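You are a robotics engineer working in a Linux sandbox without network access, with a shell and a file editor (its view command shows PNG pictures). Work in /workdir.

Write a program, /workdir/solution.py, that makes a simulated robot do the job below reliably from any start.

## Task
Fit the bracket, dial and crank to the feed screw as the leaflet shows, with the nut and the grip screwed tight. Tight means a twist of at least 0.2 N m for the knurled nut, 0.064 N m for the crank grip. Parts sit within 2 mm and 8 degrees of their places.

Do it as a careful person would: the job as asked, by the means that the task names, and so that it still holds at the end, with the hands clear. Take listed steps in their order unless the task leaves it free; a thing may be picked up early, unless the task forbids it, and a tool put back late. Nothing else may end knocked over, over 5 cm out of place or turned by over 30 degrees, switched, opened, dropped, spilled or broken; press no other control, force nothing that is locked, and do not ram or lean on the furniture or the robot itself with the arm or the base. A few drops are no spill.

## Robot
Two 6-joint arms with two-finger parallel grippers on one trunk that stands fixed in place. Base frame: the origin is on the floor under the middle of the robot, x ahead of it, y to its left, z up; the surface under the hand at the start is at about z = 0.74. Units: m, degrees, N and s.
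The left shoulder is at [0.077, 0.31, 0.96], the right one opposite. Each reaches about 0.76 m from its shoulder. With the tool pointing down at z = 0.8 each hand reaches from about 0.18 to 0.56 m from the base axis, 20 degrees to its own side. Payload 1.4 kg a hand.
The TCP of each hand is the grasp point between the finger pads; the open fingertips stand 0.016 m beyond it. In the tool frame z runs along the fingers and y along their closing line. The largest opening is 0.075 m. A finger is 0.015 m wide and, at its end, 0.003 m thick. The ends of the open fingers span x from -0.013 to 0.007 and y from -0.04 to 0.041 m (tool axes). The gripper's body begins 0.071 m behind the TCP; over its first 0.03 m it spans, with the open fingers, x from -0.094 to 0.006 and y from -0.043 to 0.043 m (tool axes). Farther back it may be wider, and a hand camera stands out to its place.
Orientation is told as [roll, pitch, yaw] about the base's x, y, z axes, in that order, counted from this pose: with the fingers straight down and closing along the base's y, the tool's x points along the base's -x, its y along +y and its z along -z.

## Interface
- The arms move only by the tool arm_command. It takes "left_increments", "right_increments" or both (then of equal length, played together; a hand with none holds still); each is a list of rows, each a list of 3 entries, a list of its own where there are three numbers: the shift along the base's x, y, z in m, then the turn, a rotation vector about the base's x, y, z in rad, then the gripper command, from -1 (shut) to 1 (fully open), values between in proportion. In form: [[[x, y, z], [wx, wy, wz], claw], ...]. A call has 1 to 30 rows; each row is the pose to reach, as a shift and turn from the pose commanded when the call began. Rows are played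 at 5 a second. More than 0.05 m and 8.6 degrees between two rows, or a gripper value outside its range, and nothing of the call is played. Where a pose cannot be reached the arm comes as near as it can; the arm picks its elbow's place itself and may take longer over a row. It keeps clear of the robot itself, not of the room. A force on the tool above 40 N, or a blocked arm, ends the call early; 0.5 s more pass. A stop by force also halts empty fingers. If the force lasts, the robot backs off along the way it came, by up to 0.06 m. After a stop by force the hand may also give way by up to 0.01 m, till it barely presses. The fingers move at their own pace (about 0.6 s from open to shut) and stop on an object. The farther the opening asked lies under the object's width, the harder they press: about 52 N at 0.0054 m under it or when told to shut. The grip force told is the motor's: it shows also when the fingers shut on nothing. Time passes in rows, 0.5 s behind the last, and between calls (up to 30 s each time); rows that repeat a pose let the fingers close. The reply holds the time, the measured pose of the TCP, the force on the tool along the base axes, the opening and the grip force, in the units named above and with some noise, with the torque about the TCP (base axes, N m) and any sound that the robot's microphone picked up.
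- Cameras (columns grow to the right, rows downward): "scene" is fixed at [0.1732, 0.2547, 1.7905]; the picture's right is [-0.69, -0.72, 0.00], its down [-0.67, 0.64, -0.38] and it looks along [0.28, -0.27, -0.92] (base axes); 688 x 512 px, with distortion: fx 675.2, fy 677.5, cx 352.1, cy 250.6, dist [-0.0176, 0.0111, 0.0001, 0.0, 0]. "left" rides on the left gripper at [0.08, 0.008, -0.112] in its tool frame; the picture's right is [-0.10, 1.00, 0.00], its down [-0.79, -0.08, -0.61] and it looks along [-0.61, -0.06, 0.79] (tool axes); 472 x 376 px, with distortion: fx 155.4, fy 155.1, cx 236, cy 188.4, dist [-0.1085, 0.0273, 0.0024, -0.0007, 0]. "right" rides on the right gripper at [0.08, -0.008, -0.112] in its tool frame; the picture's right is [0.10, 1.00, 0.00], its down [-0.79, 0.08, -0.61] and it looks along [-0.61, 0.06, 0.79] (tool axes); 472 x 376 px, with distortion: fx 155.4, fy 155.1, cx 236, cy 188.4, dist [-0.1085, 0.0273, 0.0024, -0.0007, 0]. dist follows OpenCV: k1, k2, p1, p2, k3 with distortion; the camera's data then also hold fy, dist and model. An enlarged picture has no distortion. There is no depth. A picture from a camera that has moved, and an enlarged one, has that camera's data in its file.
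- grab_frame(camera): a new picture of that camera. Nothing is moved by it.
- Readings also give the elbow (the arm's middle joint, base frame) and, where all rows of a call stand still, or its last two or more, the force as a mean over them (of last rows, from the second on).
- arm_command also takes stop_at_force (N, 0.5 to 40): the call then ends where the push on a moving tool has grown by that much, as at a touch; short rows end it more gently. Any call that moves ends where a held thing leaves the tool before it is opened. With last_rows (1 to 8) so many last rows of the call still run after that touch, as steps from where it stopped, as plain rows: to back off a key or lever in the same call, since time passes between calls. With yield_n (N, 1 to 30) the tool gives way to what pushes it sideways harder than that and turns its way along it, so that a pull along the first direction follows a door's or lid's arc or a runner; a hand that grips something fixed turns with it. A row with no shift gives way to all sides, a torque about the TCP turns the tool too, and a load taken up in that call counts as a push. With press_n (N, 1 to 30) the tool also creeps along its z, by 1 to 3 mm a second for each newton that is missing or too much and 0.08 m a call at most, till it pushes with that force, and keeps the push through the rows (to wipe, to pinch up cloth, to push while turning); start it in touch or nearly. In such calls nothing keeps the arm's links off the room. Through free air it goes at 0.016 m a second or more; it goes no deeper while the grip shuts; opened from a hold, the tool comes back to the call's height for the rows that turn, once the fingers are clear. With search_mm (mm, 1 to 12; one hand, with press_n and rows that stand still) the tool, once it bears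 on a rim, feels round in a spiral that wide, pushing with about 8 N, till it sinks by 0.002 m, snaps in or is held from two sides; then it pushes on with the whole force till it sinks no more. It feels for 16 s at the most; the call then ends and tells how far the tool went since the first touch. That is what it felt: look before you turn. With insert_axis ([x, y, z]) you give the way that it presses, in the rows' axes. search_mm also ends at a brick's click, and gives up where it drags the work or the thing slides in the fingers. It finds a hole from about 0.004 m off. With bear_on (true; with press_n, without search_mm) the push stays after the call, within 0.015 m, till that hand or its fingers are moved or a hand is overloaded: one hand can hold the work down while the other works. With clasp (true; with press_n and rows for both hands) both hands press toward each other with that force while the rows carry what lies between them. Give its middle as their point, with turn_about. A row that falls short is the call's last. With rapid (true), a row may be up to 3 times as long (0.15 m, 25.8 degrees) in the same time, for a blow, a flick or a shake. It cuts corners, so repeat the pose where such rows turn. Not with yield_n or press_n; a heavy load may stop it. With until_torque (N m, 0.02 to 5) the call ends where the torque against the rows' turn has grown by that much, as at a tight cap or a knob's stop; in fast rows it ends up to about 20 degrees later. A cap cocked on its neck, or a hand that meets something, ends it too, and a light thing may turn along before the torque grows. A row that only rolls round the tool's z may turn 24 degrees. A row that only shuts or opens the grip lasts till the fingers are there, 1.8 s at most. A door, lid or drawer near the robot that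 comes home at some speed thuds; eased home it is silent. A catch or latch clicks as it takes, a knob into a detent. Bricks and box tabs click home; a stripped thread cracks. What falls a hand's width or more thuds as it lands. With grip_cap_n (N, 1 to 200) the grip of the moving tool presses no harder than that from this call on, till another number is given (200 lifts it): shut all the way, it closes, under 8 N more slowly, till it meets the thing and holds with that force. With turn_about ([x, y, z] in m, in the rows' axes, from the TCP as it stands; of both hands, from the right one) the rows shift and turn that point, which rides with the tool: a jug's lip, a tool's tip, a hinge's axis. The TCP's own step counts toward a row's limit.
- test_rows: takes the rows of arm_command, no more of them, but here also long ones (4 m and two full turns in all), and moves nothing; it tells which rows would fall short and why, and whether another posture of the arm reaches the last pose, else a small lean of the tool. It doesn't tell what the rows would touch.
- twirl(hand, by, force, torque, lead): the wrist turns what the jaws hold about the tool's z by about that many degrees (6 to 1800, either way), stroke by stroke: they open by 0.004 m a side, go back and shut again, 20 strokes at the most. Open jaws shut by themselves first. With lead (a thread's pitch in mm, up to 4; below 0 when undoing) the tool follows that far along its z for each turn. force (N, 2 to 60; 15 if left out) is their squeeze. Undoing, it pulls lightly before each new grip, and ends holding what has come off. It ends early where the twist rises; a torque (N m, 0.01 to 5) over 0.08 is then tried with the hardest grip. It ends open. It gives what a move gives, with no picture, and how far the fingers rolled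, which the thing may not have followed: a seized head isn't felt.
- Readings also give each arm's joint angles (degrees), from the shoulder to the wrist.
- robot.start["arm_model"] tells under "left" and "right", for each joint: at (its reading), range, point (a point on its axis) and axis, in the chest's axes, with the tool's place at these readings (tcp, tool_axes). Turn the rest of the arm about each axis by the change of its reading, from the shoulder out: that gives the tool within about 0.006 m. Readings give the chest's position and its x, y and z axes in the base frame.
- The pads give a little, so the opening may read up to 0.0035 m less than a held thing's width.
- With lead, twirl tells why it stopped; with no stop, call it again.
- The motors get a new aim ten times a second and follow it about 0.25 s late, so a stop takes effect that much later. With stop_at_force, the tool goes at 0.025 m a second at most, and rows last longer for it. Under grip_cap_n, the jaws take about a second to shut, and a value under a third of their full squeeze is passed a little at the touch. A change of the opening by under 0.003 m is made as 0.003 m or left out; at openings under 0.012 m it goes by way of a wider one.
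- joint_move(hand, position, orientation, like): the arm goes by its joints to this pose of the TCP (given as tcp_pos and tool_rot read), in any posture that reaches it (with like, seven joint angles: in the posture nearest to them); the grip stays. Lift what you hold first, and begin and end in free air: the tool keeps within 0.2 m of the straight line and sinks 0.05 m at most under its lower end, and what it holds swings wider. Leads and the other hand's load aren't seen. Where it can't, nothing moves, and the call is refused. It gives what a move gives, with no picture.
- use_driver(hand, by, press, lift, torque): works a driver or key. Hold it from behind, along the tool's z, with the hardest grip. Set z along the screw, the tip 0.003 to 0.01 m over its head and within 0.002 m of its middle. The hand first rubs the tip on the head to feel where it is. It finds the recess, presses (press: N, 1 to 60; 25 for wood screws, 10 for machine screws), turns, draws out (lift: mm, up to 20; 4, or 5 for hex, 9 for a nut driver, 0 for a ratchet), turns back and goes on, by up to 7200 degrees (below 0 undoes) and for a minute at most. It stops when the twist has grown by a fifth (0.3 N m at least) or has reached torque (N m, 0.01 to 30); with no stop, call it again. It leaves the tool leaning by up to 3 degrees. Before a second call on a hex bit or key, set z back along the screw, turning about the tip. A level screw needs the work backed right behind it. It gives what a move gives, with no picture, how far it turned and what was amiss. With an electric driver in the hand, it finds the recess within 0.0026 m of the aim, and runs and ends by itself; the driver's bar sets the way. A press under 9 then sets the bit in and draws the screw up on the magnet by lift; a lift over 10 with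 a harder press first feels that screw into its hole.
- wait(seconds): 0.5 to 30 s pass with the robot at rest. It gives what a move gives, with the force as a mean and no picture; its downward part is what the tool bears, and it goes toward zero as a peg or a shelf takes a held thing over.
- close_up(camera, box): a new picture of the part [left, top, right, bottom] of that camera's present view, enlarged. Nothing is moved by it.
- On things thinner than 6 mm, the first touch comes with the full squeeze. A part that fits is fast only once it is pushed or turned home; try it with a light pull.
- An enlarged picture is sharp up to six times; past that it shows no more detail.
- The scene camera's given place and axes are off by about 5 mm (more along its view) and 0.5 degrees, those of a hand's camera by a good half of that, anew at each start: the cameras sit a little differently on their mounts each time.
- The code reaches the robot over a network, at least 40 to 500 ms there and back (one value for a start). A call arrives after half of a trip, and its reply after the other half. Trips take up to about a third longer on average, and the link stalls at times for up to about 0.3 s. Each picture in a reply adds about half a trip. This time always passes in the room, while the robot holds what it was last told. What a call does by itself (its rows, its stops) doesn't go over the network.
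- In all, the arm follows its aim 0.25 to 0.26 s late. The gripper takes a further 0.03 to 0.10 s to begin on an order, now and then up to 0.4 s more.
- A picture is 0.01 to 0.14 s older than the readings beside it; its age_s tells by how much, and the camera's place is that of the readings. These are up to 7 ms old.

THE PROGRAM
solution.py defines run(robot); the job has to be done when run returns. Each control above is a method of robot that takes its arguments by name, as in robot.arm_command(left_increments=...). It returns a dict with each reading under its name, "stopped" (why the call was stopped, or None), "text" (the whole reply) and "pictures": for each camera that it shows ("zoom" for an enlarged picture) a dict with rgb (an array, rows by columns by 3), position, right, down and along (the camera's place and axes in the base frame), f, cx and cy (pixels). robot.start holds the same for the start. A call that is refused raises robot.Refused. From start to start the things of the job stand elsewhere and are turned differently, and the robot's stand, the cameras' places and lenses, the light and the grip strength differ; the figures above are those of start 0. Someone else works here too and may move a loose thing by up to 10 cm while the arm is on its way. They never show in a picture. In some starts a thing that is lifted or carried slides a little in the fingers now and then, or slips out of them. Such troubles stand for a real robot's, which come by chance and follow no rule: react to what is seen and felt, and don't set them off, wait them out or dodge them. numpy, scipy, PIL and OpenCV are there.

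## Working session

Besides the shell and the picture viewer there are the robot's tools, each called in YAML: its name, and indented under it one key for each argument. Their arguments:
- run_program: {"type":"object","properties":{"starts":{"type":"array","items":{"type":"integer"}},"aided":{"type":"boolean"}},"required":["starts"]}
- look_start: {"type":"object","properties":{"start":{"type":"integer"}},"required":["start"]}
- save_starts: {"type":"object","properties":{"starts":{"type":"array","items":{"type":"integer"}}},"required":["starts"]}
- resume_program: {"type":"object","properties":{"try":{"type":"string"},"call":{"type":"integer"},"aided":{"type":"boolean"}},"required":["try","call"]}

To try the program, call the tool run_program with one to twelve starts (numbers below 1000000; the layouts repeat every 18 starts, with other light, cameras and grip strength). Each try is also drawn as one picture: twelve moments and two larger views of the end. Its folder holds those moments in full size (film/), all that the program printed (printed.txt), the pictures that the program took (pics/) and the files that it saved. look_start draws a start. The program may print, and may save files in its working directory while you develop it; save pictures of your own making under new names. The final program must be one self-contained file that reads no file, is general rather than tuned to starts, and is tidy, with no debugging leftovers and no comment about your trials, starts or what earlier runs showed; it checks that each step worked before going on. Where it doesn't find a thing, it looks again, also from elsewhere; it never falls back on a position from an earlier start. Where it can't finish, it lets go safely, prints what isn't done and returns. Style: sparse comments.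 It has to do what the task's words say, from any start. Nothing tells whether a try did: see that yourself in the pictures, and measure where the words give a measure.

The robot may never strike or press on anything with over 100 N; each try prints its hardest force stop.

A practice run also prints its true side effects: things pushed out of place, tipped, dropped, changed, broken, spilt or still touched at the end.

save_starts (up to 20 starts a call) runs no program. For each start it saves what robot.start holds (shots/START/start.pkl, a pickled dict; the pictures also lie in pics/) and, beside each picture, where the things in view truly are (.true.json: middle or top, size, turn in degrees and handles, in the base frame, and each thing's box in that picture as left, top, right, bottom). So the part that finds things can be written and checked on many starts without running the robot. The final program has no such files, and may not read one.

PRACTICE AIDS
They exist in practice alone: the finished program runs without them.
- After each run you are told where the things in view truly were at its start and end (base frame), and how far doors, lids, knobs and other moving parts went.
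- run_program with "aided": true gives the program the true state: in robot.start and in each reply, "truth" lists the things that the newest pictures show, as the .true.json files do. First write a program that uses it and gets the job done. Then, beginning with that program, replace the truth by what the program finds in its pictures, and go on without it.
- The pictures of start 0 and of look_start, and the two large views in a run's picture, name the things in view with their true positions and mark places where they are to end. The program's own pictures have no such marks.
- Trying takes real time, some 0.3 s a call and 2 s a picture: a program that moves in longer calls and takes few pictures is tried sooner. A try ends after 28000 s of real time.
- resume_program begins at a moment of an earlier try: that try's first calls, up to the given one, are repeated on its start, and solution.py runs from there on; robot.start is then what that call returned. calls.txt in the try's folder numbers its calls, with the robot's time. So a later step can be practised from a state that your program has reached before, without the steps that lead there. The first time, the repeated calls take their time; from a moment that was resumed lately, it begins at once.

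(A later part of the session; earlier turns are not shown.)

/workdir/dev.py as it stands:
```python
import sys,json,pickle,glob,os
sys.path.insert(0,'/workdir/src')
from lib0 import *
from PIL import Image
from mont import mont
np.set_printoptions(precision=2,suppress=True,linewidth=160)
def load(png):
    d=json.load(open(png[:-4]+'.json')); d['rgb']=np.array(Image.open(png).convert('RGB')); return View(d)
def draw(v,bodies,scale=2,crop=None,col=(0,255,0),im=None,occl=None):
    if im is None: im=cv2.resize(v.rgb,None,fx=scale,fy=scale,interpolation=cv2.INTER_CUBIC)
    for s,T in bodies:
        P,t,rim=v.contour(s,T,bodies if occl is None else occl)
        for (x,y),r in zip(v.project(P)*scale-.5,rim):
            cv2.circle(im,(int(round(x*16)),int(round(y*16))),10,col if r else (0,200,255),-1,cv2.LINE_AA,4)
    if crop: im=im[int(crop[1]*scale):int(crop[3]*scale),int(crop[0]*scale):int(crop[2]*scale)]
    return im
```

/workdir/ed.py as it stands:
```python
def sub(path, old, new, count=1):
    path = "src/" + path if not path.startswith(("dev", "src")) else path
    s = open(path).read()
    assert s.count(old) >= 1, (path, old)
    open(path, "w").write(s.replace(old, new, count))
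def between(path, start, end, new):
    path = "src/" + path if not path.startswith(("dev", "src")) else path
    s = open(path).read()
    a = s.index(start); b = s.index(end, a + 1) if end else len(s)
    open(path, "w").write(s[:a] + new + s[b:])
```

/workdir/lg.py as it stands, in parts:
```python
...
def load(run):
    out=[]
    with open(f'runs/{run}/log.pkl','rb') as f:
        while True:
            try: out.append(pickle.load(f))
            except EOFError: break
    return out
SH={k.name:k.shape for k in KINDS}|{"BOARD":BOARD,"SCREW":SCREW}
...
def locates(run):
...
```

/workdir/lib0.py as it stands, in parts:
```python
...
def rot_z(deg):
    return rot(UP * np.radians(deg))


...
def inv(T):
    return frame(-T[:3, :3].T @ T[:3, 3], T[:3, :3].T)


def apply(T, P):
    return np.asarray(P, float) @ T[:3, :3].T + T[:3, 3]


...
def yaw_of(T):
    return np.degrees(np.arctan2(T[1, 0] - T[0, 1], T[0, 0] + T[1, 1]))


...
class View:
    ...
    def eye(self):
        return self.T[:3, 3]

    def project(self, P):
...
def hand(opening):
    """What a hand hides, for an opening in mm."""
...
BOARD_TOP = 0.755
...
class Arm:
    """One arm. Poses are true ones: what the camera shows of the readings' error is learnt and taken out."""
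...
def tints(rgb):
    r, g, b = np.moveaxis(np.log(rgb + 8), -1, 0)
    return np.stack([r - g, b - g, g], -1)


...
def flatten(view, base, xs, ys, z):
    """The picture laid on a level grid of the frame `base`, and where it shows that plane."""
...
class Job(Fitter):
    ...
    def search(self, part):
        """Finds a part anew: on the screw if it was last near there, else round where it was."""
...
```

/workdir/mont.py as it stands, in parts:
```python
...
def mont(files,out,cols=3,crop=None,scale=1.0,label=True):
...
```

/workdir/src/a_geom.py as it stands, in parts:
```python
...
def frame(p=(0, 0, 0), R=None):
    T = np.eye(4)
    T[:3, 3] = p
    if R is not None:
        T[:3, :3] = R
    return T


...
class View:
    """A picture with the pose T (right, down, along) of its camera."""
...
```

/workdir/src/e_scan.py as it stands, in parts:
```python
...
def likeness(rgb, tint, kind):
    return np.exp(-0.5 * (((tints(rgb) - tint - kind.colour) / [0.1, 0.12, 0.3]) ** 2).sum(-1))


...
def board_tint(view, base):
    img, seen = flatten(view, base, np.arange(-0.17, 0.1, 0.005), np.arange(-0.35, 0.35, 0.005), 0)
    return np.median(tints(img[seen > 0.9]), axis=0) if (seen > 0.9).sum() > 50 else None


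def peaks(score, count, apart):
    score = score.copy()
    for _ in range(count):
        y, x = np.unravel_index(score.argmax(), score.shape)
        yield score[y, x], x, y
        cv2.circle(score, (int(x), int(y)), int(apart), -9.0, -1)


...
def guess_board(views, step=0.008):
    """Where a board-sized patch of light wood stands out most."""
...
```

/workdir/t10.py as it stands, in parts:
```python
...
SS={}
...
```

```bash
cd /workdir; ls shots | wc -l; cat mont.py; sed -n '/^class View/,/^def fit/p' src/a_geom.py
```

```text
64
import sys,glob
from PIL import Image, ImageDraw
def mont(files,out,cols=3,crop=None,scale=1.0,label=True):
    ims=[]
    for f in files:
        im=Image.open(f).convert('RGB') if isinstance(f,str) else Image.fromarray(f)
        if crop: im=im.crop(crop)
        if scale!=1: im=im.resize((int(im.width*scale),int(im.height*scale)),Image.LANCZOS)
        if label and isinstance(f,str): ImageDraw.Draw(im).text((3,3),f.split('/')[-1],fill=(0,255,255))
        ims.append(im)
    w=max(i.width for i in ims);h=max(i.height for i in ims)
    W=Image.new('RGB',(w*cols,h*((len(ims)+cols-1)//cols)))
    for i,im in enumerate(ims): W.paste(im,(w*(i%cols),h*(i//cols)))
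    W.save(out)
if __name__=='__main__':
    mont(sys.argv[4:],sys.argv[1],int(sys.argv[2]),scale=float(sys.argv[3]))
class View:
    """A picture with the pose T (right, down, along) of its camera."""

    def __init__(self, pic):
        self.rgb = np.asarray(pic["rgb"])
        self.img = cv2.GaussianBlur(self.rgb.astype(np.float32), (0, 0), 0.8)
        self.read = frame(pic["position"], square(np.c_[pic["right"], pic["down"], pic["along"]]))
        self.T = self.read.copy()
        self.f = np.array([pic["f"], pic.get("fy", pic["f"])])
        self.c = np.array([pic["cx"], pic["cy"]])
        self.dist = np.array(pic.get("dist", np.zeros(5)), float)
        self.size = np.array(self.rgb.shape[1::-1])
        self.covers = []

    @cached_property
    def field(self):
        return edge_field(self.img, 1.2)

    @property
    def eye(self):
        return self.T[:3, 3]

    def project(self, P):
        C = (np.asarray(P, float) - self.eye) @ self.T[:3, :3]
        depth = np.maximum(C[..., 2], 1e-3)
        x, y = C[..., 0] / depth, C[..., 1] / depth
        k1, k2, p1, p2, k3 = self.dist
        r2 = x * x + y * y
        g = 1 + r2 * (k1 + r2 * (k2 + r2 * k3))
        xy = np.stack([x * g + 2 * p1 * x * y + p2 * (r2 + 2 * x * x),
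                       y * g + p1 * (r2 + 2 * y * y) + 2 * p2 * x * y], -1)
        return np.clip(xy * self.f + self.c, -1e5, 1e5)

    def inside(self, uv, margin=3):
        return ((uv > margin) & (uv < self.size - 1 - margin)).all(-1)

    def sample(self, uv):
        uv = np.asarray(uv, np.float32) - 0.5
        flat = uv.reshape(-1, 2)
        pad = -len(flat) % 512
        grid = np.r_[flat, np.zeros((pad, 2), np.float32)].reshape(-1, 512, 2)
        got = cv2.remap(self.img, grid, None, cv2.INTER_LINEAR, borderMode=cv2.BORDER_REPLICATE)
        return got.reshape(-1, 3)[:len(flat)].reshape(*uv.shape[:-1], 3)

    def clear(self, P, bodies=()):
        """Which points are in the picture and hidden neither by the bodies nor by the hands."""
        ok = self.inside(self.project(P))
        for shape, T in [*bodies, *self.covers]:
            back = inv(T)
            idx = np.flatnonzero(ok)
            ok[idx] = ~shape.hides(apply(back, self.eye), apply(back, P[idx]))
        return ok

    def contour(self, shape, T, bodies=()):
        P, tangent = shape.contour(apply(inv(T), self.eye))
        P, tangent = apply(T, P), tangent @ T[:3, :3].T
        ok = self.clear(P, [(shape, T), *(b for b in bodies if b[0] is not shape or b[1] is not T)])
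        return P[ok], tangent[ok]

    def normals(self, P, tangent):
        uv = self.project(P)
        t = unit(self.project(P + tangent * 1e-4) - uv)
        return uv, np.c_[-t[:, 1], t[:, 0]]

    def slopes(self, uv, n, reach, along=1.0):
        """Edge strength at whole steps from -reach to reach along the normals."""
        steps = np.arange(-reach - 1, reach + 2)[None, :, None]
        t = np.c_[n[:, 1], -n[:, 0]][:, None] * along
        line = uv[:, None] + steps * n[:, None]
        prof = (self.sample(line - t) + self.sample(line) + self.sample(line + t)) / 3
        level = np.sqrt((prof[:, 2:] + prof[:, :-2]).mean(2) / 256 + 0.1)
        return np.linalg.norm(prof[:, 2:] - prof[:, :-2], axis=2) / (2 * level)

    def offsets(self, uv, n, sigma, along=1.0):
        """Distance along each normal to the likeliest edge, and how far to trust it."""
        reach = int(np.ceil(2.5 * sigma.max())) + 1
        g = self.slopes(uv, n, reach, along)
        steps = np.arange(-reach + 1, reach)
        a, b, c = g[:, :-2], g[:, 1:-1], g[:, 2:]
        place = steps + 0.5 * (a - c) / np.minimum(a - 2 * b + c, -1e-6)
        worth = np.where((b >= a) & (b > c), b * b / (b * b + 64) * np.exp(-0.5 * (place / sigma[:, None]) ** 2), 0)
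        best = worth.argmax(1)
        rows = np.arange(len(uv))
        top = worth[rows, best]
        strength = b[rows, best]
        trust = np.where(top > 0, strength ** 2 / (strength ** 2 + 64), 0) * top / (worth.sum(1) + 1e-9)
        return np.where(top > 0, place[rows, best], 0), trust

    def jacobian(self, P, n, pivot):
        """Pixels along n for each unit of a nudge of the points about pivot."""
        uv = self.project(P)
        G = np.stack([((self.project(P + e) - uv) * n).sum(1) / 1e-5 for e in np.eye(3) * 1e-5], 1)
        return np.c_[G, np.cross(P - pivot, G)]


def fit(views, bodies, pivot, spread, others=(), rounds=8, search=None, floor=1.0, worth=np.inf):
```

```bash
cd /workdir && cat > t52.py <<'E'
from t10 import *
rows=[]
for d in sorted(glob.glob('shots/*'),key=lambda d:int(d.split('/')[1])):
    s=int(d.split('/')[1]);st=pickle.load(open(d+'/start.pkl','rb'));base=frame([*SS[s%18],.755]);o=[]
    for side in ('left','right'):
        v=View(st['pictures'][side]);v.covers=[]
        img,seen=flatten(v,base,np.arange(-.12,.05,.005),np.arange(-.3,.3,.005),0)
        o.append(np.median(img[seen>.9],axis=0).round().astype(int).tolist() if (seen>.9).sum()>50 else None)
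    rows.append((min(sum(x) for x in o if x),s,o))
rows.sort()
for r in rows[:8]+rows[-14:]: print(r[1:],end=' ')
print()
from mont import mont
mont([np.asarray(pickle.load(open(f'shots/{r[1]}/start.pkl','rb'))['pictures']['right']['rgb']) for r in rows[:6]+rows[-6:]],'m.png',4,scale=.75)
E
python t52.py; sed -n '/^def fit/,$p' src/a_geom.py
```

```text
(10, [[239, 200, 150], [166, 144, 116]]) (208, [[213, 188, 135], [186, 145, 101]]) (220, [[229, 189, 136], [194, 149, 100]]) (19, [[213, 186, 134], [190, 160, 112]]) (1000, [[249, 234, 182], [187, 157, 124]]) (235, [[244, 209, 150], [189, 162, 118]]) (213, [[187, 162, 123], [211, 176, 133]]) (203, [[225, 179, 117], [198, 163, 112]]) (225, [[253, 220, 146], [249, 213, 151]]) (221, [[253, 223, 162], [244, 213, 159]]) (218, [[242, 219, 156], [253, 230, 153]]) (236, [[236, 221, 173], [248, 230, 177]]) (1001, [[234, 224, 177], [253, 241, 182]]) (237, [[254, 253, 201], [254, 227, 165]]) (201, [[250, 225, 173], [253, 241, 185]]) (215, [[251, 234, 175], [247, 230, 171]]) (7, [[254, 243, 185], [253, 230, 169]]) (219, [[234, 244, 213], [241, 229, 185]]) (2, [[255, 254, 220], [254, 241, 182]]) (227, [[254, 251, 210], [254, 243, 193]]) (13, [[255, 253, 192], [254, 253, 202]]) (3, [[254, 254, 234], [253, 252, 210]]) 
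def fit(views, bodies, pivot, spread, others=(), rounds=8, search=None, floor=1.0, worth=np.inf):
    """The rigid move that lays the bodies' edges on those of the pictures.

    spread: how far it may be off (shift in m, turn in rad, or a covariance); search: how far to look;
    worth: how many independent points a picture counts for at most.
    Returns the move, its covariance and the share of the contour that found an edge."""
    def cov(s):
        return np.array(s) if np.ndim(s) == 2 else np.diag(np.square(s) + 1e-14)
    stiff, wide = np.linalg.inv(cov(spread)), cov(spread if search is None else search)
    d, H, support = np.zeros(6), stiff, 0.0
    for k in range(rounds):
        move = nudge(np.eye(4), d, pivot)
        placed = [(shape, move @ T) for shape, T in bodies]
        if k % 3 == 0:
            seen = [[np.concatenate(a) for a in zip(*(v.contour(*b, [*placed, *others]) for b in placed))]
                    for v in views]
            since = inv(move)
        shrink = max(0.0, 1 - k / max(rounds - 3, 1)) ** 2
        rows = []
        for v, (P, tangent) in zip(views, seen):
            if len(P) < 3:
                continue
            P, tangent = apply(move @ since, P), tangent @ (move @ since)[:3, :3].T
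            uv, n = v.normals(P, tangent)
            J = v.jacobian(P, n, pivot + d[:3])
            sigma = np.minimum(np.sqrt(((J @ wide) * J).sum(1)) * shrink + floor, 25)
            rows.append((J, *v.offsets(uv, n, sigma), sigma, np.full(len(P), min(1, worth / len(P)))))
        if not rows:
            break
        J, off, trust, sigma, share = (np.concatenate(a) for a in zip(*rows))
        step = np.zeros(6)
        for scale in (1.0, 0.7, 0.5, 0.5):
            w = share * trust / (1 + ((off - J @ step) / (sigma * scale)) ** 2) ** 2 / sigma ** 2
            H = (J.T * w) @ J + stiff
            step = np.linalg.solve(H, (J.T * w) @ off - stiff @ d)
        near = np.maximum(floor, 0.3 * MM * np.linalg.norm(J[:, :3], axis=1))
        support = float(np.mean((np.abs(off - J @ step) < near) & (trust > 0.15)))
        d = np.r_[d[:3] + step[:3], rotvec(rot(step[3:]) @ rot(d[3:]))]
    return nudge(np.eye(4), d, pivot), np.linalg.inv(H), support


def match(views, shape, guesses, reach, spread, others):
    """The best of the guesses, shifted by up to `reach` to where its edges match the pictures'."""
    best = -np.inf, guesses[0]
    for guess in guesses:
        rows, shifts, total = [], [], 0.0
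        for v in views:
            P, tangent = v.contour(shape, guess, others)
            if len(P) < 12:
                continue
            mid = P.mean(0)
            r = int(min(reach * v.f[0] / norm(mid - v.eye), 150)) + 1
            score = correlate(v.field, *stencil(*v.normals(P, tangent)), -r, r)
            far = np.square(np.arange(-r, r + 1) / r)
            score *= 1 - 0.15 * (far[:, None] + far)
            total += score.max()
            shifts += list(np.array(np.unravel_index(score.argmax(), score.shape))[::-1] - r)
            rows += list(v.jacobian(np.array([mid, mid]), np.eye(2), mid)[:, :3])
        if rows and total > best[0]:
            A = np.array(rows) * spread[:3]
            shift = np.linalg.solve(A.T @ A + np.eye(3), A.T @ shifts) * spread[:3]
            best = total, nudge(guess, np.r_[shift, 0, 0, 0])
    return best[1]


def locate(views, shape, guesses, reach, spread, others=(), hinge=None, least=0.3):
    """Finds a shape near one of the guesses. Returns its pose and support.

    hinge: a turn, as a rotation vector, that it may have made beyond the spread;
    least: the share of its contour that has to be in sight for full support."""
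    search = np.minimum(spread, [0.5 * MM] * 3 + [0.15] * 3)
    cov = np.diag(np.square(spread) + 1e-14)
    if hinge is not None:
        cov[3:, 3:] += np.outer(hinge, hinge)
        search[3:] = np.maximum(search[3:], np.minimum(np.abs(hinge), 0.15))
    found = []
    for leads in [views, *([v] for v in views if len(views) > 1)]:
        T = match(leads, shape, guesses, reach, spread, others)
        move, _, support = fit(views, [(shape, T)], T[:3, 3], cov, others, 9, search, 1.3, 40)
        T = move @ T
        shown = max(len(v.contour(shape, T, others)[0]) / len(shape.contour(apply(inv(T), v.eye))[0]) for v in views)
        found.append((T, support * min(1, shown / least)))
        if found[-1][1] > 0.78:
            break
    return max(found, key=lambda f: f[1] + 0.04 * (f is found[0]))


def seek(view, bodies, pivot, cov, others=(), count=3):
    """A random search for moves, within cov, that bring the bodies near the picture's edges."""
    P, tangent = (np.concatenate(a) for a in zip(*(view.contour(*b, [*bodies, *others]) for b in bodies)))
    if len(P) < 20:
        return
    every = len(P) // 250 + 1
    P, tangent = P[::every], tangent[::every]
    uv, n = view.normals(P, tangent)
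    J = np.stack([view.jacobian(P, np.tile(e, (len(P), 1)), pivot) for e in np.eye(2)], 1) @ np.linalg.cholesky(cov)
    wanted = np.c_[n[:, 0] ** 2 - n[:, 1] ** 2, 2 * n[:, 0] * n[:, 1]]
    size = np.sqrt(np.median((J ** 2).sum((1, 2))))
    fields = [cv2.GaussianBlur(view.field, (0, 0), size * k + 0.3) for k in (0.15, 0.08, 0.03)]
    rng = np.random.default_rng(0)

    def score(samples, field):
        x, y = np.clip(uv[..., None] + J @ samples.T, 0, view.size[:, None] - 1).astype(int).transpose(1, 0, 2)
        return np.einsum("psk,pk->s", field[y, x], wanted) * np.exp(-0.01 * (samples ** 2).sum(1))

    first = rng.normal(size=(4000, 6)) * 1.2
    merit = score(first, fields[0])
    for _ in range(count):
        best = first[merit.argmax()]
        merit[np.linalg.norm(np.einsum("pik,sk->spi", J[::10], first - best), axis=2).mean(1) < 0.5 * size] = -np.inf
        for field, spread in zip([fields[0], fields[1], fields[1], fields[2]], (0.5, 0.35, 0.2, 0.1)):
            near = best + rng.normal(size=(300, 6)) * spread
            best = near[np.argsort(score(near, field))[-5:]].mean(0)
        yield nudge(np.eye(4), np.linalg.cholesky(cov) @ best, pivot)
```

View /workdir/m.png

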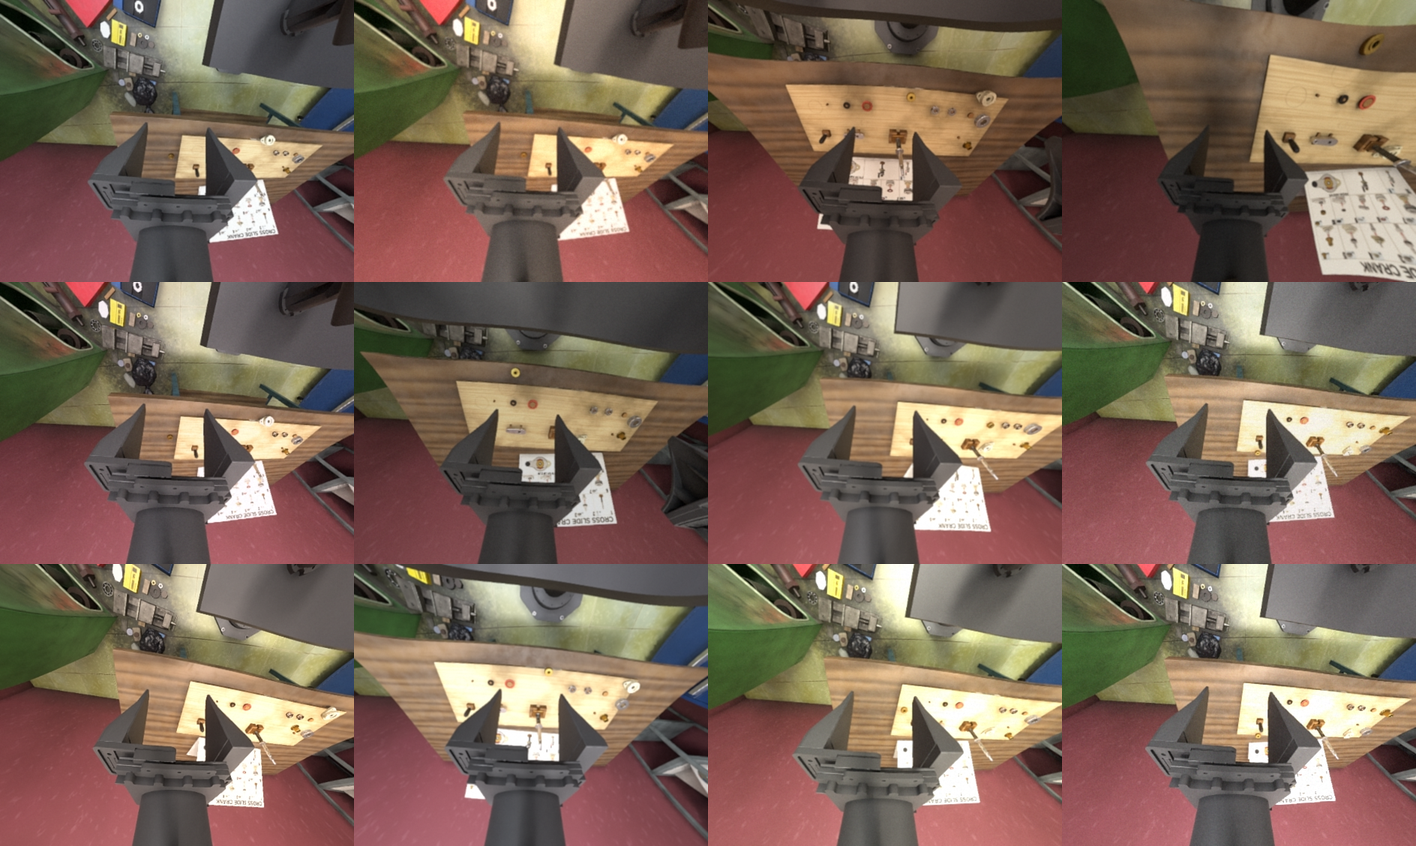

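```bash
cd /workdir && cat > t53.py <<'E'
from t10 import *
from PIL import Image
def pic(f):
    d=json.load(open(f[:-4]+'.json'));d=dict(d);d['rgb']=np.asarray(Image.open(f).convert('RGB'));return d
def cases():
    seen=set()
    for d in sorted(glob.glob('runs/*')):
        m=re.search(r'start(\d+)$',d)
        if not m or int(m[1]) in seen: continue
        s=int(m[1]);fs=[f'{d}/pics/004_left.png',f'{d}/pics/005_right.png']
        if all(map(os.path.exists,fs)): seen.add(s);yield s,'run',[pic(f) for f in fs]
    for d in sorted(glob.glob('shots/*')):
        s=int(d.split('/')[1]);st=pickle.load(open(d+'/start.pkl','rb'));yield s,'shot',[st['pictures'][k] for k in('left','right')]
import re,os
if __name__=='__main__':
    print(json.load(open('runs/049_start100/pics/004_left.json')).keys())
    D=[]
    for s,w,ps in cases():
        base=frame([*SS[s%18],.755])
        for p in ps:
            try: v=View(p)
            except KeyError as e: print(e);break
            xs,ys=np.arange(-.26,.14,.005),np.arange(-.5,.5,.005)
            img,seen=flatten(v,base,xs,ys,0);X,Y=np.meshgrid(xs,ys)
            out=np.maximum(np.abs(X+.035)-.14,np.abs(Y)-.36)
            grey=np.ptp(img,axis=2)<.15*img.max(2)
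            a,b=(out<-.03)&(seen>.9)&~grey,(out>.02)&(out<.08)&(seen>.9)&~grey&(X<.08)
            if a.sum()>300 and b.sum()>300: D.append([s,*np.median(img[a],0),*np.median(tints(img[a]),0),*np.median(tints(img[b]),0)])
    D=np.array(D);ok=D[:,1]<245
    print(len(D),ok.sum(),'board tint',D[ok,4:7].mean(0),D[ok,4:7].std(0));print('board-table',(D[ok,4:7]-D[ok,7:]).mean(0),(D[ok,4:7]-D[ok,7:]).std(0))
    hi=D[:,2]>245;print(hi.sum(),'clipped',D[hi,4:7].mean(0),(D[hi,4:7]-D[hi,7:]).mean(0),(D[hi,4:7]-D[hi,7:]).std(0), D[hi,0])
E
python t53.py
```

```text
dict_keys(['position', 'right', 'down', 'along', 'f', 'cx', 'cy', 'fy', 'dist', 'model', 'age_s'])
158 113 board tint [ 0.13 -0.29  5.29] [0.04 0.04 0.09]
board-table [-0.06 -0.04  0.58] [0.03 0.03 0.08]
2 clipped [ 0.02 -0.24  5.55] [-0.17  0.01  0.55] [0.02 0.05 0.03] [100. 237.]
```

```bash
cd /workdir && python - <<'E'
from ed import *
between('src/e_scan.py','def likeness','def flatten','''def likeness(rgb, tint, kind):
    red, blue, light = tint + kind.colour
    wanted = tints(np.minimum(np.exp(light + np.array([red, 0, blue])) - 8, 255))
    return np.exp(-0.5 * (((tints(rgb) - wanted) / [0.1, 0.12, 0.3]) ** 2).sum(-1))


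''')
between('src/e_scan.py','def board_tint','def peaks','''def board_tint(view, base):
    """The board's colour in a picture; where it is overexposed, reckoned from the blue, which holds out longest."""
    img, seen = flatten(view, base, np.arange(-0.17, 0.1, 0.005), np.arange(-0.35, 0.35, 0.005), 0)
    if (seen > 0.9).sum() < 50:
        return None
    red, blue, light = np.median(tints(img[seen > 0.9]), axis=0)
    return np.array([red, blue, light] if red + light < np.log(258) else [0.13, -0.29, light + blue + 0.29])


''')
between('src/e_scan.py','def guess_board',None,'''def guess_board(views, step=0.008):
    """Where a board-sized patch of light wood stands out most from what lies round it."""
    xs, ys = np.arange(0, 1.0, step), np.arange(-0.8, 0.8, step)
    grid = np.stack(np.meshgrid(*[np.arange(-60, 61) * step] * 2), -1)
    total = weight = 0
    for view in views:
        img, seen = flatten(view, np.eye(4), xs, ys, BOARD_TOP)
        red, blue, light = np.moveaxis(tints(img), -1, 0)
        warm = (red - blue > 0.06) * (red > -0.03) * seen
        total = total + np.clip(light - np.percentile(light[warm > 0.5], 95) + 0.6, 0, 0.6) * warm if warm.max() > 0.5 else total
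        weight = weight + seen

    def mean(area):
        sums = [cv2.filter2D(np.float32(a), -1, area / area.sum(), borderType=cv2.BORDER_CONSTANT) for a in (total, weight)]
        return sums[0] / (sums[1] + 0.1)

    found = []
    for yaw in range(-30, 31, 5):
        x, y = np.moveaxis(grid @ rot_z(yaw)[:2, :2], -1, 0)
        out = np.maximum(np.abs(x + 0.035) - 0.14, np.abs(y) - 0.36)
        best, i, j = next(peaks(mean(out < 0) + mean(np.abs(out + 0.02) < 0.02) - mean(np.abs(out - 0.02) < 0.02), 1, 1))
        found.append((best, frame([xs[i], ys[j], BOARD_TOP], rot_z(yaw))))
    return max(found, key=lambda f: f[0])[1]
''')
E
sh build.sh e0.py; cat > t54.py <<'E'
from t53 import *
E=[]
for s,w,ps in cases():
    vs=[View(p) for p in ps]
    rb=Rb();rb.start=pickle.load(open('shots/0/start.pkl','rb'));
    for v,side in zip(vs,('left','right')):
        a=Arm(rb,side) if not E else arms[side]
        if not E: arms=globals().setdefault('arms',{});arms[side]=a
        v.covers=[(hand(75),v.T@inv(a.mount))]
    g=guess_board(vs);e=g[:2,3]-SS[s%18];E.append((s,w,*(e*1e3).round(),round(yaw_of(g))))
bad=[e for e in E if max(abs(e[2]),abs(e[3]))>35 or abs(e[4])>5]
print(len(E),sum(e[1]=='run' for e in E),'bad',[(e[0],e[1],int(e[2]),int(e[3]),e[4]) for e in bad])
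print(np.std([e[2:] for e in E if e[1]=='run'],0),np.mean([e[2:] for e in E if e[1]=='run'],0))
E
python t54.py
```

```text
79 15 bad [(19, 'shot', 408, 229, 0), (2, 'shot', 38, -13, -5), (200, 'shot', 38, -13, -5), (221, 'shot', 28, -71, 5), (226, 'shot', 12, -99, 5), (236, 'shot', 38, -13, -5), (5, 'shot', 28, -71, 5), (9, 'shot', -42, -3, 0)]
[11.2   6.39  0.  ] [ 0.4  -7.13  0.  ]
```

```bash
cd /workdir && N=runs/049_start113/notes.txt; awk '/PLAN thrust race  left 11.9 pitch 45.0 -20/{f=1} f&&/PLAN hub/{exit} f' $N | grep -v "sight\|look\|travel" | cut -c1-150 | sed -n '14,48p'; echo ...; awk '/twists \(0.169/{f=1} f' $N | grep -v "sight" | cut -c1-150 | head -40
```

```text
12s grasp miss [1.9 0.1 -0.8 0.3 2.4 1.7]
13s watch 0 1.628 0.982 0.336
13s held 0.870 [0.1 -0.1 -0.4 0.1 0.1 -0.0] at [2.5 -3.0 207.9] 1.875 #66 #67
13s    TRUE thrust race [-0.0 0.0 96.0] foot/top [92.0 101.0] tilt 0 yaw -110.0
13s    TRUE thrust race [2.0 -3.0 212.0] foot/top [207.0 217.0] tilt 2 yaw -101.0
13s   glide 0.218 [-1.9 0.7 5.1 1.1 1.0 -0.2] [-3.6 0.4 -1.5] [6.4 -3.4 1.6] 60
13s   glide 0.216 [-1.6 0.4 3.4 1.1 0.9 -0.2] [-4.4 0.6 -0.6] [7.2 -4.3 1.2] 61
13s   glide 0.213 [-0.9 0.3 2.0 1.1 0.9 -0.2] [-4.7 0.8 -0.3] [8.1 -3.6 1.7] 62
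13s   glide 0.210 [0.2 -0.0 1.0 1.2 0.8 -0.3] [-4.3 0.8 -0.3] [7.6 -4.1 0.2] 63
13s   glide 0.207 [0.4 -0.2 -0.4 1.3 0.8 -0.5] [-4.1 0.9 -1.2] [-2.0 1.3 -2.7] 64
13s held 0.827 [0.0 -0.1 -0.9 -0.1 -0.2 0.0] at [-1.2 0.3 186.9] 1.730 #68 #69
13s    TRUE thrust race [-0.0 0.0 96.0] foot/top [92.0 101.0] tilt 0 yaw -110.0
13s    TRUE thrust race [-1.0 0.0 191.0] foot/top [186.0 196.0] tilt 2 yaw -101.0
13s   glide 0.205 [0.2 -0.4 -2.2 1.4 1.1 -0.6] [-4.0 0.8 -3.6] [5.5 -2.5 1.9] 64
13s   glide 0.199 [1.2 -0.6 0.6 1.4 1.0 -0.6] [-3.2 0.7 -2.1] [6.0 -2.9 1.8] 66
13s   glide 0.198 [0.7 -0.8 1.0 1.4 1.1 -0.7] [-3.2 0.4 -1.4] [-0.9 0.7 -1.3] 66
13s   glide 0.198 [-0.4 -0.7 -2.7 1.6 1.3 -0.6] [-4.2 0.3 -4.6] [2.0 -1.5 1.8] 66
13s   glide 0.192 [0.4 -1.2 -0.6 1.6 1.3 -0.6] [-3.9 -0.4 -4.1] [3.4 -2.5 2.1] 68
13s held 0.821 [0.1 -0.9 0.3 -0.0 -0.0 0.0] at [-0.9 0.6 172.6] 2.034 #70 #71
13s    TRUE thrust race [-0.0 0.0 96.0] foot/top [92.0 101.0] tilt 0 yaw -110.0
13s    TRUE thrust race [-1.0 1.0 177.0] foot/top [172.0 182.0] tilt 2 yaw -101.0
13s   glide 0.190 [-0.6 0.4 -2.7 1.7 1.6 -0.7] [-4.6 0.6 -7.1] [0.0 0.6 2.4] 68
13s   glide 0.181 [0.3 -0.7 1.2 1.6 1.5 -0.7] [-4.4 0.1 -4.9] [2.7 -0.7 1.9] 70
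13s   glide 0.180 [-0.4 -0.6 -2.3 1.7 1.7 -0.8] [-5.2 0.1 -7.8] [-0.1 0.5 2.1] 70
13s   glide 0.175 [-0.1 0.0 -2.7 1.9 2.1 -0.7] [-5.6 0.6 -9.6] [-0.1 0.5 0.9] 72
13s   glide 0.169 [-0.4 -0.5 -1.5 2.0 2.3 -0.7] [-6.3 0.5 -10.2] [0.4 -0.7 2.2] 73
13s   glide 0.164 [0.2 0.5 -1.3 2.1 2.4 -0.7] [-6.5 1.6 -10.3] [-0.1 0.6 1.8] 74
13s   glide 0.160 [-0.2 -0.2 -1.7 2.2 2.5 -0.7] [-7.3 1.7 -10.7] [0.4 -0.5 2.7] 75
13s   glide 0.155 [-0.1 -0.5 -2.1 2.2 2.5 -0.8] [-7.8 1.7 -11.1] [-0.1 0.1 2.9] 76
13s   glide 0.151 [-0.3 -0.5 -2.6 2.2 2.7 -0.8] [-8.6 1.8 -11.6] [-1.3 -0.1 1.8] 77
13s   glide 0.146 [0.6 0.1 -2.3 2.3 2.8 -0.7] [-8.4 2.5 -11.3] [0.7 0.2 2.4] 78
13s   glide 0.141 [0.9 -0.2 -2.7 2.4 2.9 -0.7] [-8.1 2.8 -11.7] [-0.3 -0.7 2.8] 78
13s   glide 0.141 [0.9 -0.1 -2.3 2.4 3.0 -0.7] [-8.1 3.3 -11.3] [1.0 0.1 2.5] 79
13s   glide 0.141 [0.4 -0.7 -2.3 2.4 3.0 -0.8] [-8.6 3.2 -11.3] [1.1 -0.9 2.6] 79
13s   glide 0.141 [0.4 -0.7 -2.3 2.4 3.0 -0.8] [-8.6 3.2 -11.3] [1.0 -0.6 1.6] 79
...
48s twists (0.169 0.213 0.299 0.217)
48s travel right [577.2 -33.9 980.2] [7.5 7.5 8.5]
48s look right 0.734 [1.2 -2.0 -0.8 -0.0 0.0 -0.1] #309
48s   glide 0.212 [2.1 -0.3 0.1 0.0 -0.7 -0.3] [2.3 -1.0 5.2] [8.4 2.1 1.5] 59
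48s   glide 0.207 [0.9 0.3 -1.8 -0.1 -0.5 -0.2] [2.3 -0.8 3.4] [4.2 0.5 1.5] 61
48s   glide 0.202 [-0.5 0.2 -4.7 -0.3 -0.2 -0.2] [1.4 -0.8 -0.5] [0.4 0.0 2.3] 62
48s   glide 0.200 [-1.0 -0.4 -3.0 -0.2 -0.1 -0.3] [0.7 -1.2 -1.3] [0.1 -0.7 2.0] 62
48s held 0.845 [-0.3 -0.5 -0.1 0.1 -0.0 -0.0] at [-5.9 -44.5 153.4] 0.144 #310
48s GAVE UP the fingers didn't get round the grip
48s travel right [290.0 -430.0 1030.0] [22.8 22.8 140.7]
```

```bash
cd /workdir && N=runs/049_start113/notes.txt; grep -B22 "fingers missed the nut" $N | grep -v "sight" | cut -c1-150; grep -B8 -A3 "the hub isn't where" runs/049_start109/notes.txt | cut -c1-170
```

```text
39s    TRUE knurled nut [-0.0 0.0 179.0] foot/top [171.0 186.0] tilt 180 yaw -63.0
39s held 0.804 [0.4 0.1 0.2 -0.0 -0.0 0.0] at [-2.8 -0.2 168.4] 0.006 #238
39s   piece 1 twist 0.034 w 24.7 [-1.8 -2.3 -0.1 0.7 1.2 -1.0] [4.1 -3.2 -0.5] None
39s   piece 2 twist 0.039 w 24.7 [-1.8 -1.3 -0.6 1.0 0.5 -1.3] [-4.5 0.6 0.2] None
39s   piece 3 twist 0.057 w 24.7 [-1.7 -1.4 -0.3 1.1 -0.3 -0.6] [-8.6 -0.5 0.5] None
39s    TRUE knurled nut [-0.0 0.0 179.0] foot/top [171.0 186.0] tilt 180 yaw -159.0
39s held 0.782 [0.3 0.1 -0.3 -0.0 -0.0 -0.0] at [-3.1 -0.2 167.8] 0.138 #239
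39s   piece 1 twist 0.055 w 25.0 [-2.5 -2.0 -0.8 1.1 1.0 -1.1] [3.4 -3.1 2.0] None
39s   piece 2 twist 0.014 w 24.7 [-1.8 -1.5 -1.6 1.5 0.5 -1.0] [-5.7 1.0 -0.2] None
39s   piece 3 twist 0.044 w 24.7 [-1.6 -1.7 -1.4 1.4 -0.4 -0.7] [-7.5 -0.1 0.2] None
39s    TRUE knurled nut [-0.0 0.0 178.0] foot/top [171.0 186.0] tilt 180 yaw 105.0
39s held 0.787 [0.4 0.4 -0.2 -0.0 -0.0 0.0] at [-2.9 0.1 167.5] 0.095 #240
39s   piece 1 twist 0.102 w 24.7 [-2.3 -1.4 -1.3 1.0 1.0 -1.2] [0.8 -2.4 0.8] None
39s   piece 2 twist 0.086 w 24.7 [-2.2 -1.2 -2.0 1.5 0.4 -0.9] [-6.8 2.6 -0.3] None
39s   piece 3 twist 0.031 w 24.7 [-1.3 -1.5 -1.7 1.5 -0.3 -0.9] [-7.2 0.3 0.8] None
39s    TRUE knurled nut [-0.0 0.0 178.0] foot/top [170.0 185.0] tilt 180 yaw 9.000
39s held 0.787 [0.3 -0.5 0.3 -0.0 -0.0 -0.0] at [-3.0 -0.5 167.4] 0.060 #241
39s   piece 1 twist 0.047 w 24.4 [-2.5 -2.4 -0.9 1.0 0.7 -0.5] [3.7 -5.6 -0.2] None
39s   piece 2 twist 0.012 w 24.4 [-2.2 -1.8 -1.1 1.4 0.4 -0.9] [-7.1 2.3 0.6] None
39s   piece 3 twist 0.041 w 24.4 [-1.1 -1.4 -1.1 1.3 -0.3 -1.1] [-7.4 1.0 0.0] None
39s    TRUE knurled nut [-0.0 0.0 178.0] foot/top [170.0 185.0] tilt 180 yaw -86.0
39s held 0.866 [0.3 -0.2 0.0 -0.0 -0.0 -0.0] at [-3.4 -0.5 166.8] 0.060 #242
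39s TROUBLE Trouble the fingers missed the nut
16s    TRUE thrust race [0.0 0.0 96.0] foot/top [92.0 101.0] tilt 0 yaw -119.0
16s    TRUE thrust race [-1.0 0.0 121.0] foot/top [117.0 126.0] tilt 0 yaw -130.0
16s CHECKPOINT p3_1 call 209 t 298.5
16s PLAN hub  left 11.9 pitch 45.0 20.0
16s travel right [290.0 -430.0 1030.0] [115.0 97.1 140.7]
16s travel left [474.7 411.2 814.4] [36.1 24.4 24.4]
16s look left 0.783 [0.1 -0.5 -0.2 -0.3 0.0 0.0] #86
16s measure hub 0 (0.098) [10.9 291.2 0.0] 0.001 0.000 #87
16s TROUBLE Lost the hub isn't where it was
16s    TRUE dial hub [49.0 266.0 13.0] foot/top [0.0 26.0] tilt 0 yaw 98.0
16s CHECKPOINT p3_2 call 214 t 312.8
16s travel left [436.9 412.0 925.0] [37.9 37.9 71.2]
```

```bash
cd /workdir && cat lg.py; grep -h "TRUE knurled" runs/049_start106/notes.txt | tail -1;  grep -h "TRUE knurled" runs/049_start109/notes.txt | sed -n '1p;$p'; grep -A14 "the nut has left" runs/049_start113/notes.txt | cut -c1-170
```

```text
import pickle, numpy as np, cv2
exec(open('lib0.py').read(), globals())
def load(run):
    out=[]
    with open(f'runs/{run}/log.pkl','rb') as f:
        while True:
            try: out.append(pickle.load(f))
            except EOFError: break
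    return out
SH={k.name:k.shape for k in KINDS}|{"BOARD":BOARD,"SCREW":SCREW}
def shp(n): return hand(n) if isinstance(n,(int,np.integer)) else SH.get(n)
def locates(run):
    L=load(run); raw={r[1]:r for r in L if r[0]=='view'}
    for r in L:
        if r[0]!='locate': continue
        _,cnt,fn,vs,name,guesses,reach,spr,others,hinge,least,out=r
        def mk(vs=vs):
            res=[]
            for uid,T,cov in vs:
                _,_,jpg,f,c,dist,read=raw[uid]
                v=View(dict(rgb=cv2.imdecode(jpg,1),position=read[:3,3],right=read[:3,0],down=read[:3,1],along=read[:3,2],f=f[0],fy=f[1],cx=c[0],cy=c[1],dist=dist))
                v.T=T; v.covers=[(shp(n),P) for n,P in cov if shp(n) is not None]; res.append(v)
            return res
        yield dict(cnt=cnt,fn=fn,views=mk,name=name,guesses=guesses,reach=reach,spread=spr,others=[(shp(n),P) for n,P in others if shp(n) is not None],othern=others,hinge=hinge,least=least,T=out[0],support=out[1],uids=[v[0] for v in vs])
def side_view(v,T,zs,rs):
    """picture laid on the plane through the axis facing the eye"""
    eye=apply(inv(T),v.eye); d=unit(eye*[1,1,0]); s=np.cross(UP,d)
    P=apply(T,(rs[None,:,None]*s+zs[:,None,None]*UP)*MM)
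    v.img=v.rgb.astype(np.float32)
    return v.sample(v.project(P)).clip(0,255).astype(np.uint8), np.degrees(np.arctan2(eye[2]-zs.mean()*MM,norm(eye[:2])))
44s    TRUE knurled nut [0.0 0.0 175.0] foot/top [168.0 183.0] tilt 0 yaw -50.0
37s    TRUE knurled nut [0.0 0.0 202.0] foot/top [193.0 210.0] tilt 176 yaw 124.0
42s    TRUE knurled nut [0.0 0.0 176.0] foot/top [168.0 183.0] tilt 180 yaw 131.0
33s TROUBLE Lost the nut has left the fingers
33s    TRUE knurled nut [-88.0 -349.0 7.0] foot/top [0.0 15.0] tilt 180 yaw 6.000
33s CHECKPOINT p8_2 call 609 t 682.0
33s travel right [400.0 -308.1 925.0] [127.9 127.9 153.8]
33s look right 0.694 [0.2 -0.6 -0.9 0.2 -0.2 -0.2] #204
33s measure nut 0 (0.822 0.641 0.450 0.295) [-89.0 -349.1 0.0] 0.010 -0.000 #205
33s measure nut 180 (0.754 0.649 0.367 0.439) [-87.2 -349.2 15.0] 180.0 -14.0 #206
33s spot nut 0.343 0.822 0.434 0.010
34s PLAN nut  right 9.344 pitch 52.0 -0.000
34s travel right [482.4 -337.0 808.6] [147.3 24.4 25.6]
34s look right 0.618 [0.1 0.9 1.2 -0.2 -0.1 -0.1] #207
34s measure nut 0 (0.670 0.695) [-89.7 -349.7 -1.7] 0.307 0.000 #208
34s moved [-0.7 -0.6 -1.7 -0.3 -0.0 -0.0]
34s   glide 0.047 [0.8 -1.0 -0.2 -0.3 -0.3 0.4] [1.7 0.4 -0.1] [-0.5 0.0 2.6] 134
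34s   glide 0.038 [0.4 -0.9 1.4 -0.3 -0.5 0.4] [1.8 -0.2 1.4] [-3.0 -0.2 1.6] 134
```

```bash
cd /workdir && grep "nut" runs/049_start109/notes.txt | grep "measure\|spot" | cut -c1-130; grep -A45 "PLAN nut" runs/049_start109/notes.txt | grep "held" | cut -c1-130; grep -A60 "the nut has left" runs/049_start113/notes.txt | grep "held" | cut -c1-130;  grep -A45 "PLAN nut" runs/049_start106/notes.txt | grep "held\|measure" | cut -c1-130
```

```text
7s measure nut 0 (0.837) [-211.4 -170.1 -15.0] 0.009 0.000 #29
7s measure nut 180 (0.728) [-211.3 -172.0 0.0] 180.0 133.1 #30
7s spot nut 0.523 0.837 0.815 0.009
35s measure nut 0 (0.723) [-212.1 -166.2 -15.0] 0.017 0.000 #188
36s held 0.636 [0.1 -0.2 -1.4 -0.0 -0.0 0.0] at [-212.0 -166.7 -16.2] 0.049 #189
36s held 0.703 [1.3 -1.0 0.9 -4.1 -1.5 0.0] at [-211.2 -167.9 16.8] 4.821 #190
37s held 0.777 [2.8 -0.3 -6.5 -0.0 4.7 0.0] at [-0.8 -0.9 190.9] 5.815 #193 #194
37s held 0.694 [0.1 0.0 0.8 0.0 -0.7 0.0] at [-0.3 -0.5 188.6] 0.137 #195 #196
37s held 0.704 [-0.1 -0.2 0.0 -0.0 -0.0 -0.0] at [0.1 -0.8 176.3] 0.208 #197 #198
34s held 0.818 [0.3 0.3 -0.5 0.0 0.1 -0.0] at [-89.3 -349.8 -2.3] 0.315 #209
34s held 0.790 [1.1 -0.3 0.2 -0.0 -0.1 0.0] at [-88.6 -349.6 30.3] 0.555 #210
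35s held 0.742 [0.9 0.2 -1.4 -1.0 0.9 0.0] at [-2.5 1.3 195.0] 2.214 #213 #214
35s held 0.761 [-0.3 0.3 -0.4 -0.2 0.2 0.0] at [-0.7 -0.2 186.7] 1.462 #215 #216
35s held 0.748 [0.1 0.1 -0.2 -0.0 0.0 0.0] at [-0.5 -0.8 175.7] 1.149 #217 #218
37s measure nut 0 (0.747) [65.2 -105.6 0.1] 0.013 -0.000 #208
37s held 0.898 [-0.9 -0.3 0.1 0.0 -0.0 0.0] at [64.2 -105.7 -0.2] 0.107 #209
37s held 0.955 [0.6 -0.1 1.0 -0.0 -0.0 0.0] at [63.3 -106.3 30.3] 0.225 #210
38s held 0.747 [0.3 0.1 -0.7 -0.4 0.2 -0.0] at [1.5 -2.0 201.5] 0.639 #213 #214
38s held 0.801 [0.5 0.2 0.3 0.5 -0.3 -0.0] at [-0.6 -0.7 187.4] 0.169 #215 #216
38s held 0.805 [-0.9 0.6 -0.3 0.0 0.0 -0.0] at [-0.1 0.4 175.4] 0.203 #217 #218
```

```bash
cd /workdir && cat > raw.py <<'E'
import sys
exec(open('lg.py').read())
from mont import mont
def pics(run,cnts,crop=None):
    out=[];seen=set()
    for l in locates(run):
        if l['name'] and l['cnt']+1 in cnts and l['name'] not in('SCREW','BOARD'):
            for u,v in zip(l['uids'],l['views']()):
                if u in seen: continue
                seen.add(u);uv=v.project(apply(l['T'],SH[l['name']].edges[:,0]));c=uv.mean(0);r=max(np.ptp(uv,axis=0).max()*.75,20)
                M=np.array([[-150/r,0,150+c[0]*150/r],[0,-150/r,150+c[1]*150/r]])
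                out.append(cv2.warpAffine(v.rgb,M,(300,300),flags=cv2.INTER_CUBIC))
    return out
if __name__=='__main__':
    ims=[]
    for a in sys.argv[2:]:
        r,c=a.split(':');ims+=pics(r,set(map(int,c.split(','))))
    mont(ims,'m.png',int(sys.argv[1]))
E
python raw.py 6 049_start109:29,188,189,190,193 049_start113:205,208,209,210,213 049_start106:208,209,210,213
```

```text
(no output)
```

View /workdir/m.png

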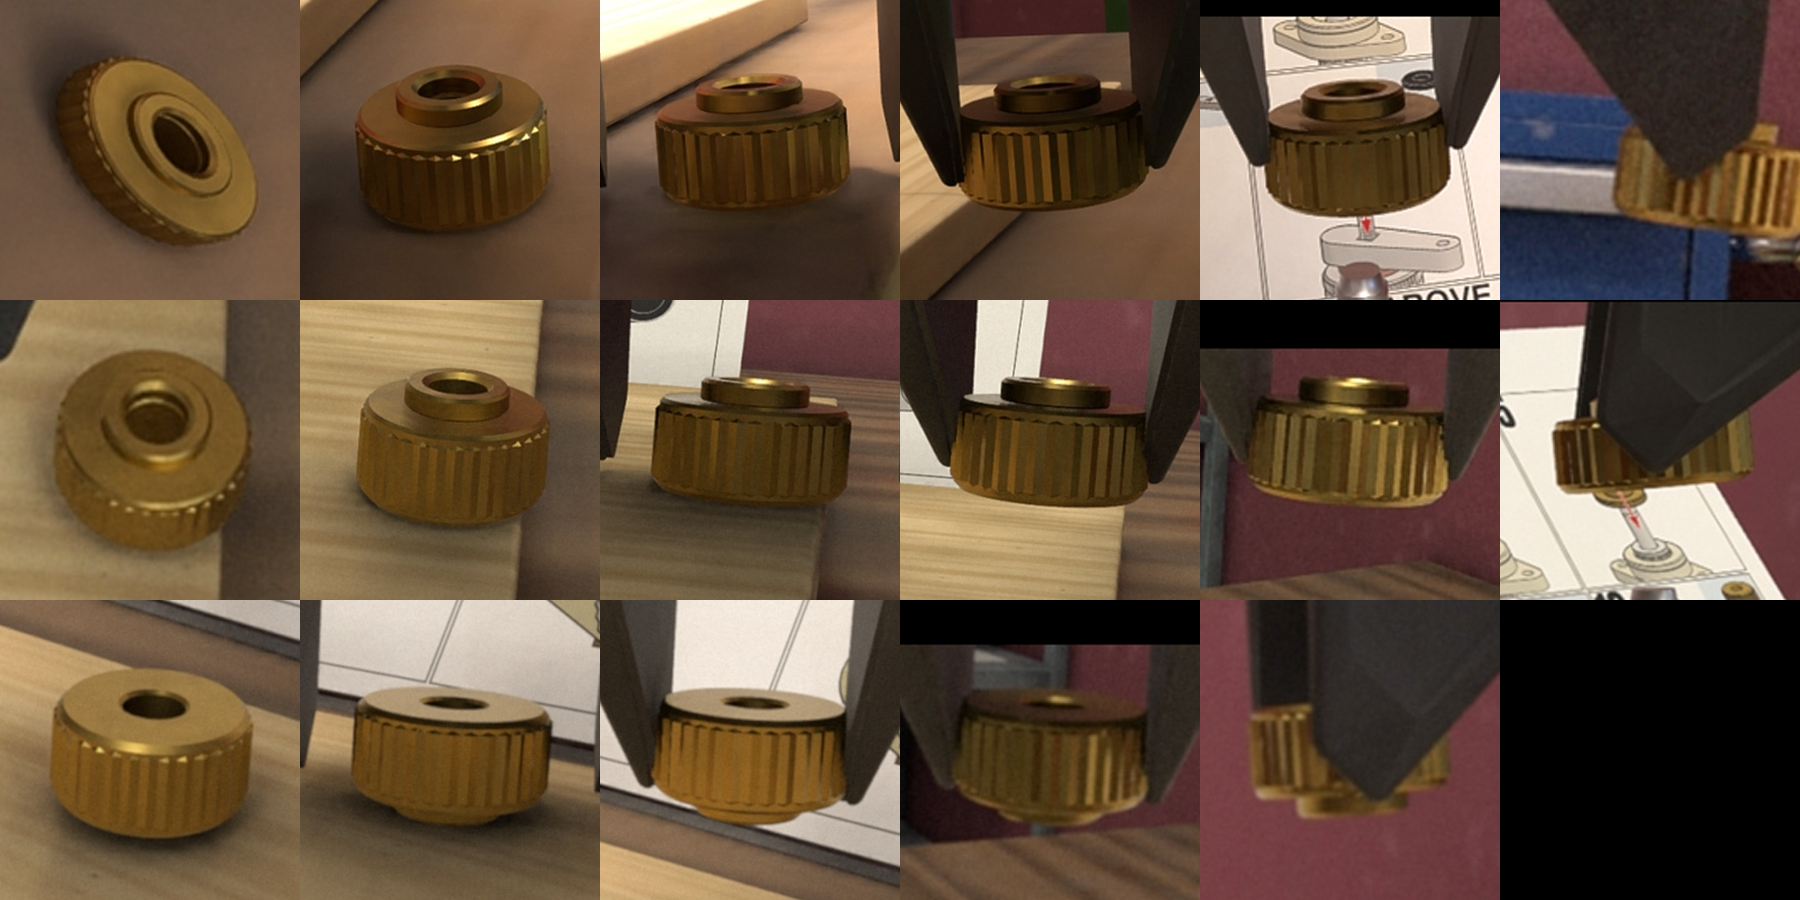

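```bash
cd /workdir && cat > t55.py <<'E'
exec(open('lg.py').read())
import glob,re,os,pickle
out=[]
for d in sorted(glob.glob('runs/*/log.pkl')):
    run=d.split('/')[1];N=open(f'runs/{run}/notes.txt').read().splitlines()
    s=int(re.search(r'start(\d+)',run)[1])
    try: L=[l for l in locates(run) if l['name']=='nut']
    except Exception as e: print(run,e);continue
    best={}
    for l in L:
        if len(l['uids'])==1 and l['support']>.6 and abs(l['T'][2,2])>.9 and l['fn'][0] in('measure','attempt') and l['T'][2,3]<.9:
            u=l['uids'][0]
            if u not in best or l['support']>best[u]['support']: best[u]=l
    for u,l in best.items():
        v=l['views']()[0];T=l['T']
        out.append(dict(run=run,cnt=l['cnt']+1,fn=l['fn'],rgb=v.rgb,f=v.f,c=v.c,dist=v.dist,VT=v.T,T=T,support=l['support']))
print(len(out));pickle.dump(out,open('nuts.pkl','wb'))
E
time python t55.py
```

```text
Traceback (most recent call last):
  File "/workdir/t55.py", line 5, in <module>
    run=d.split('/')[1];N=open(f'runs/{run}/notes.txt').read().splitlines()
                          ~~~~^^^^^^^^^^^^^^^^^^^^^^^^^
FileNotFoundError: [Errno 2] No such file or directory: 'runs/006_start0/notes.txt'

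real	0m0.340s
user	0m0.511s
sys	0m0.028s
```

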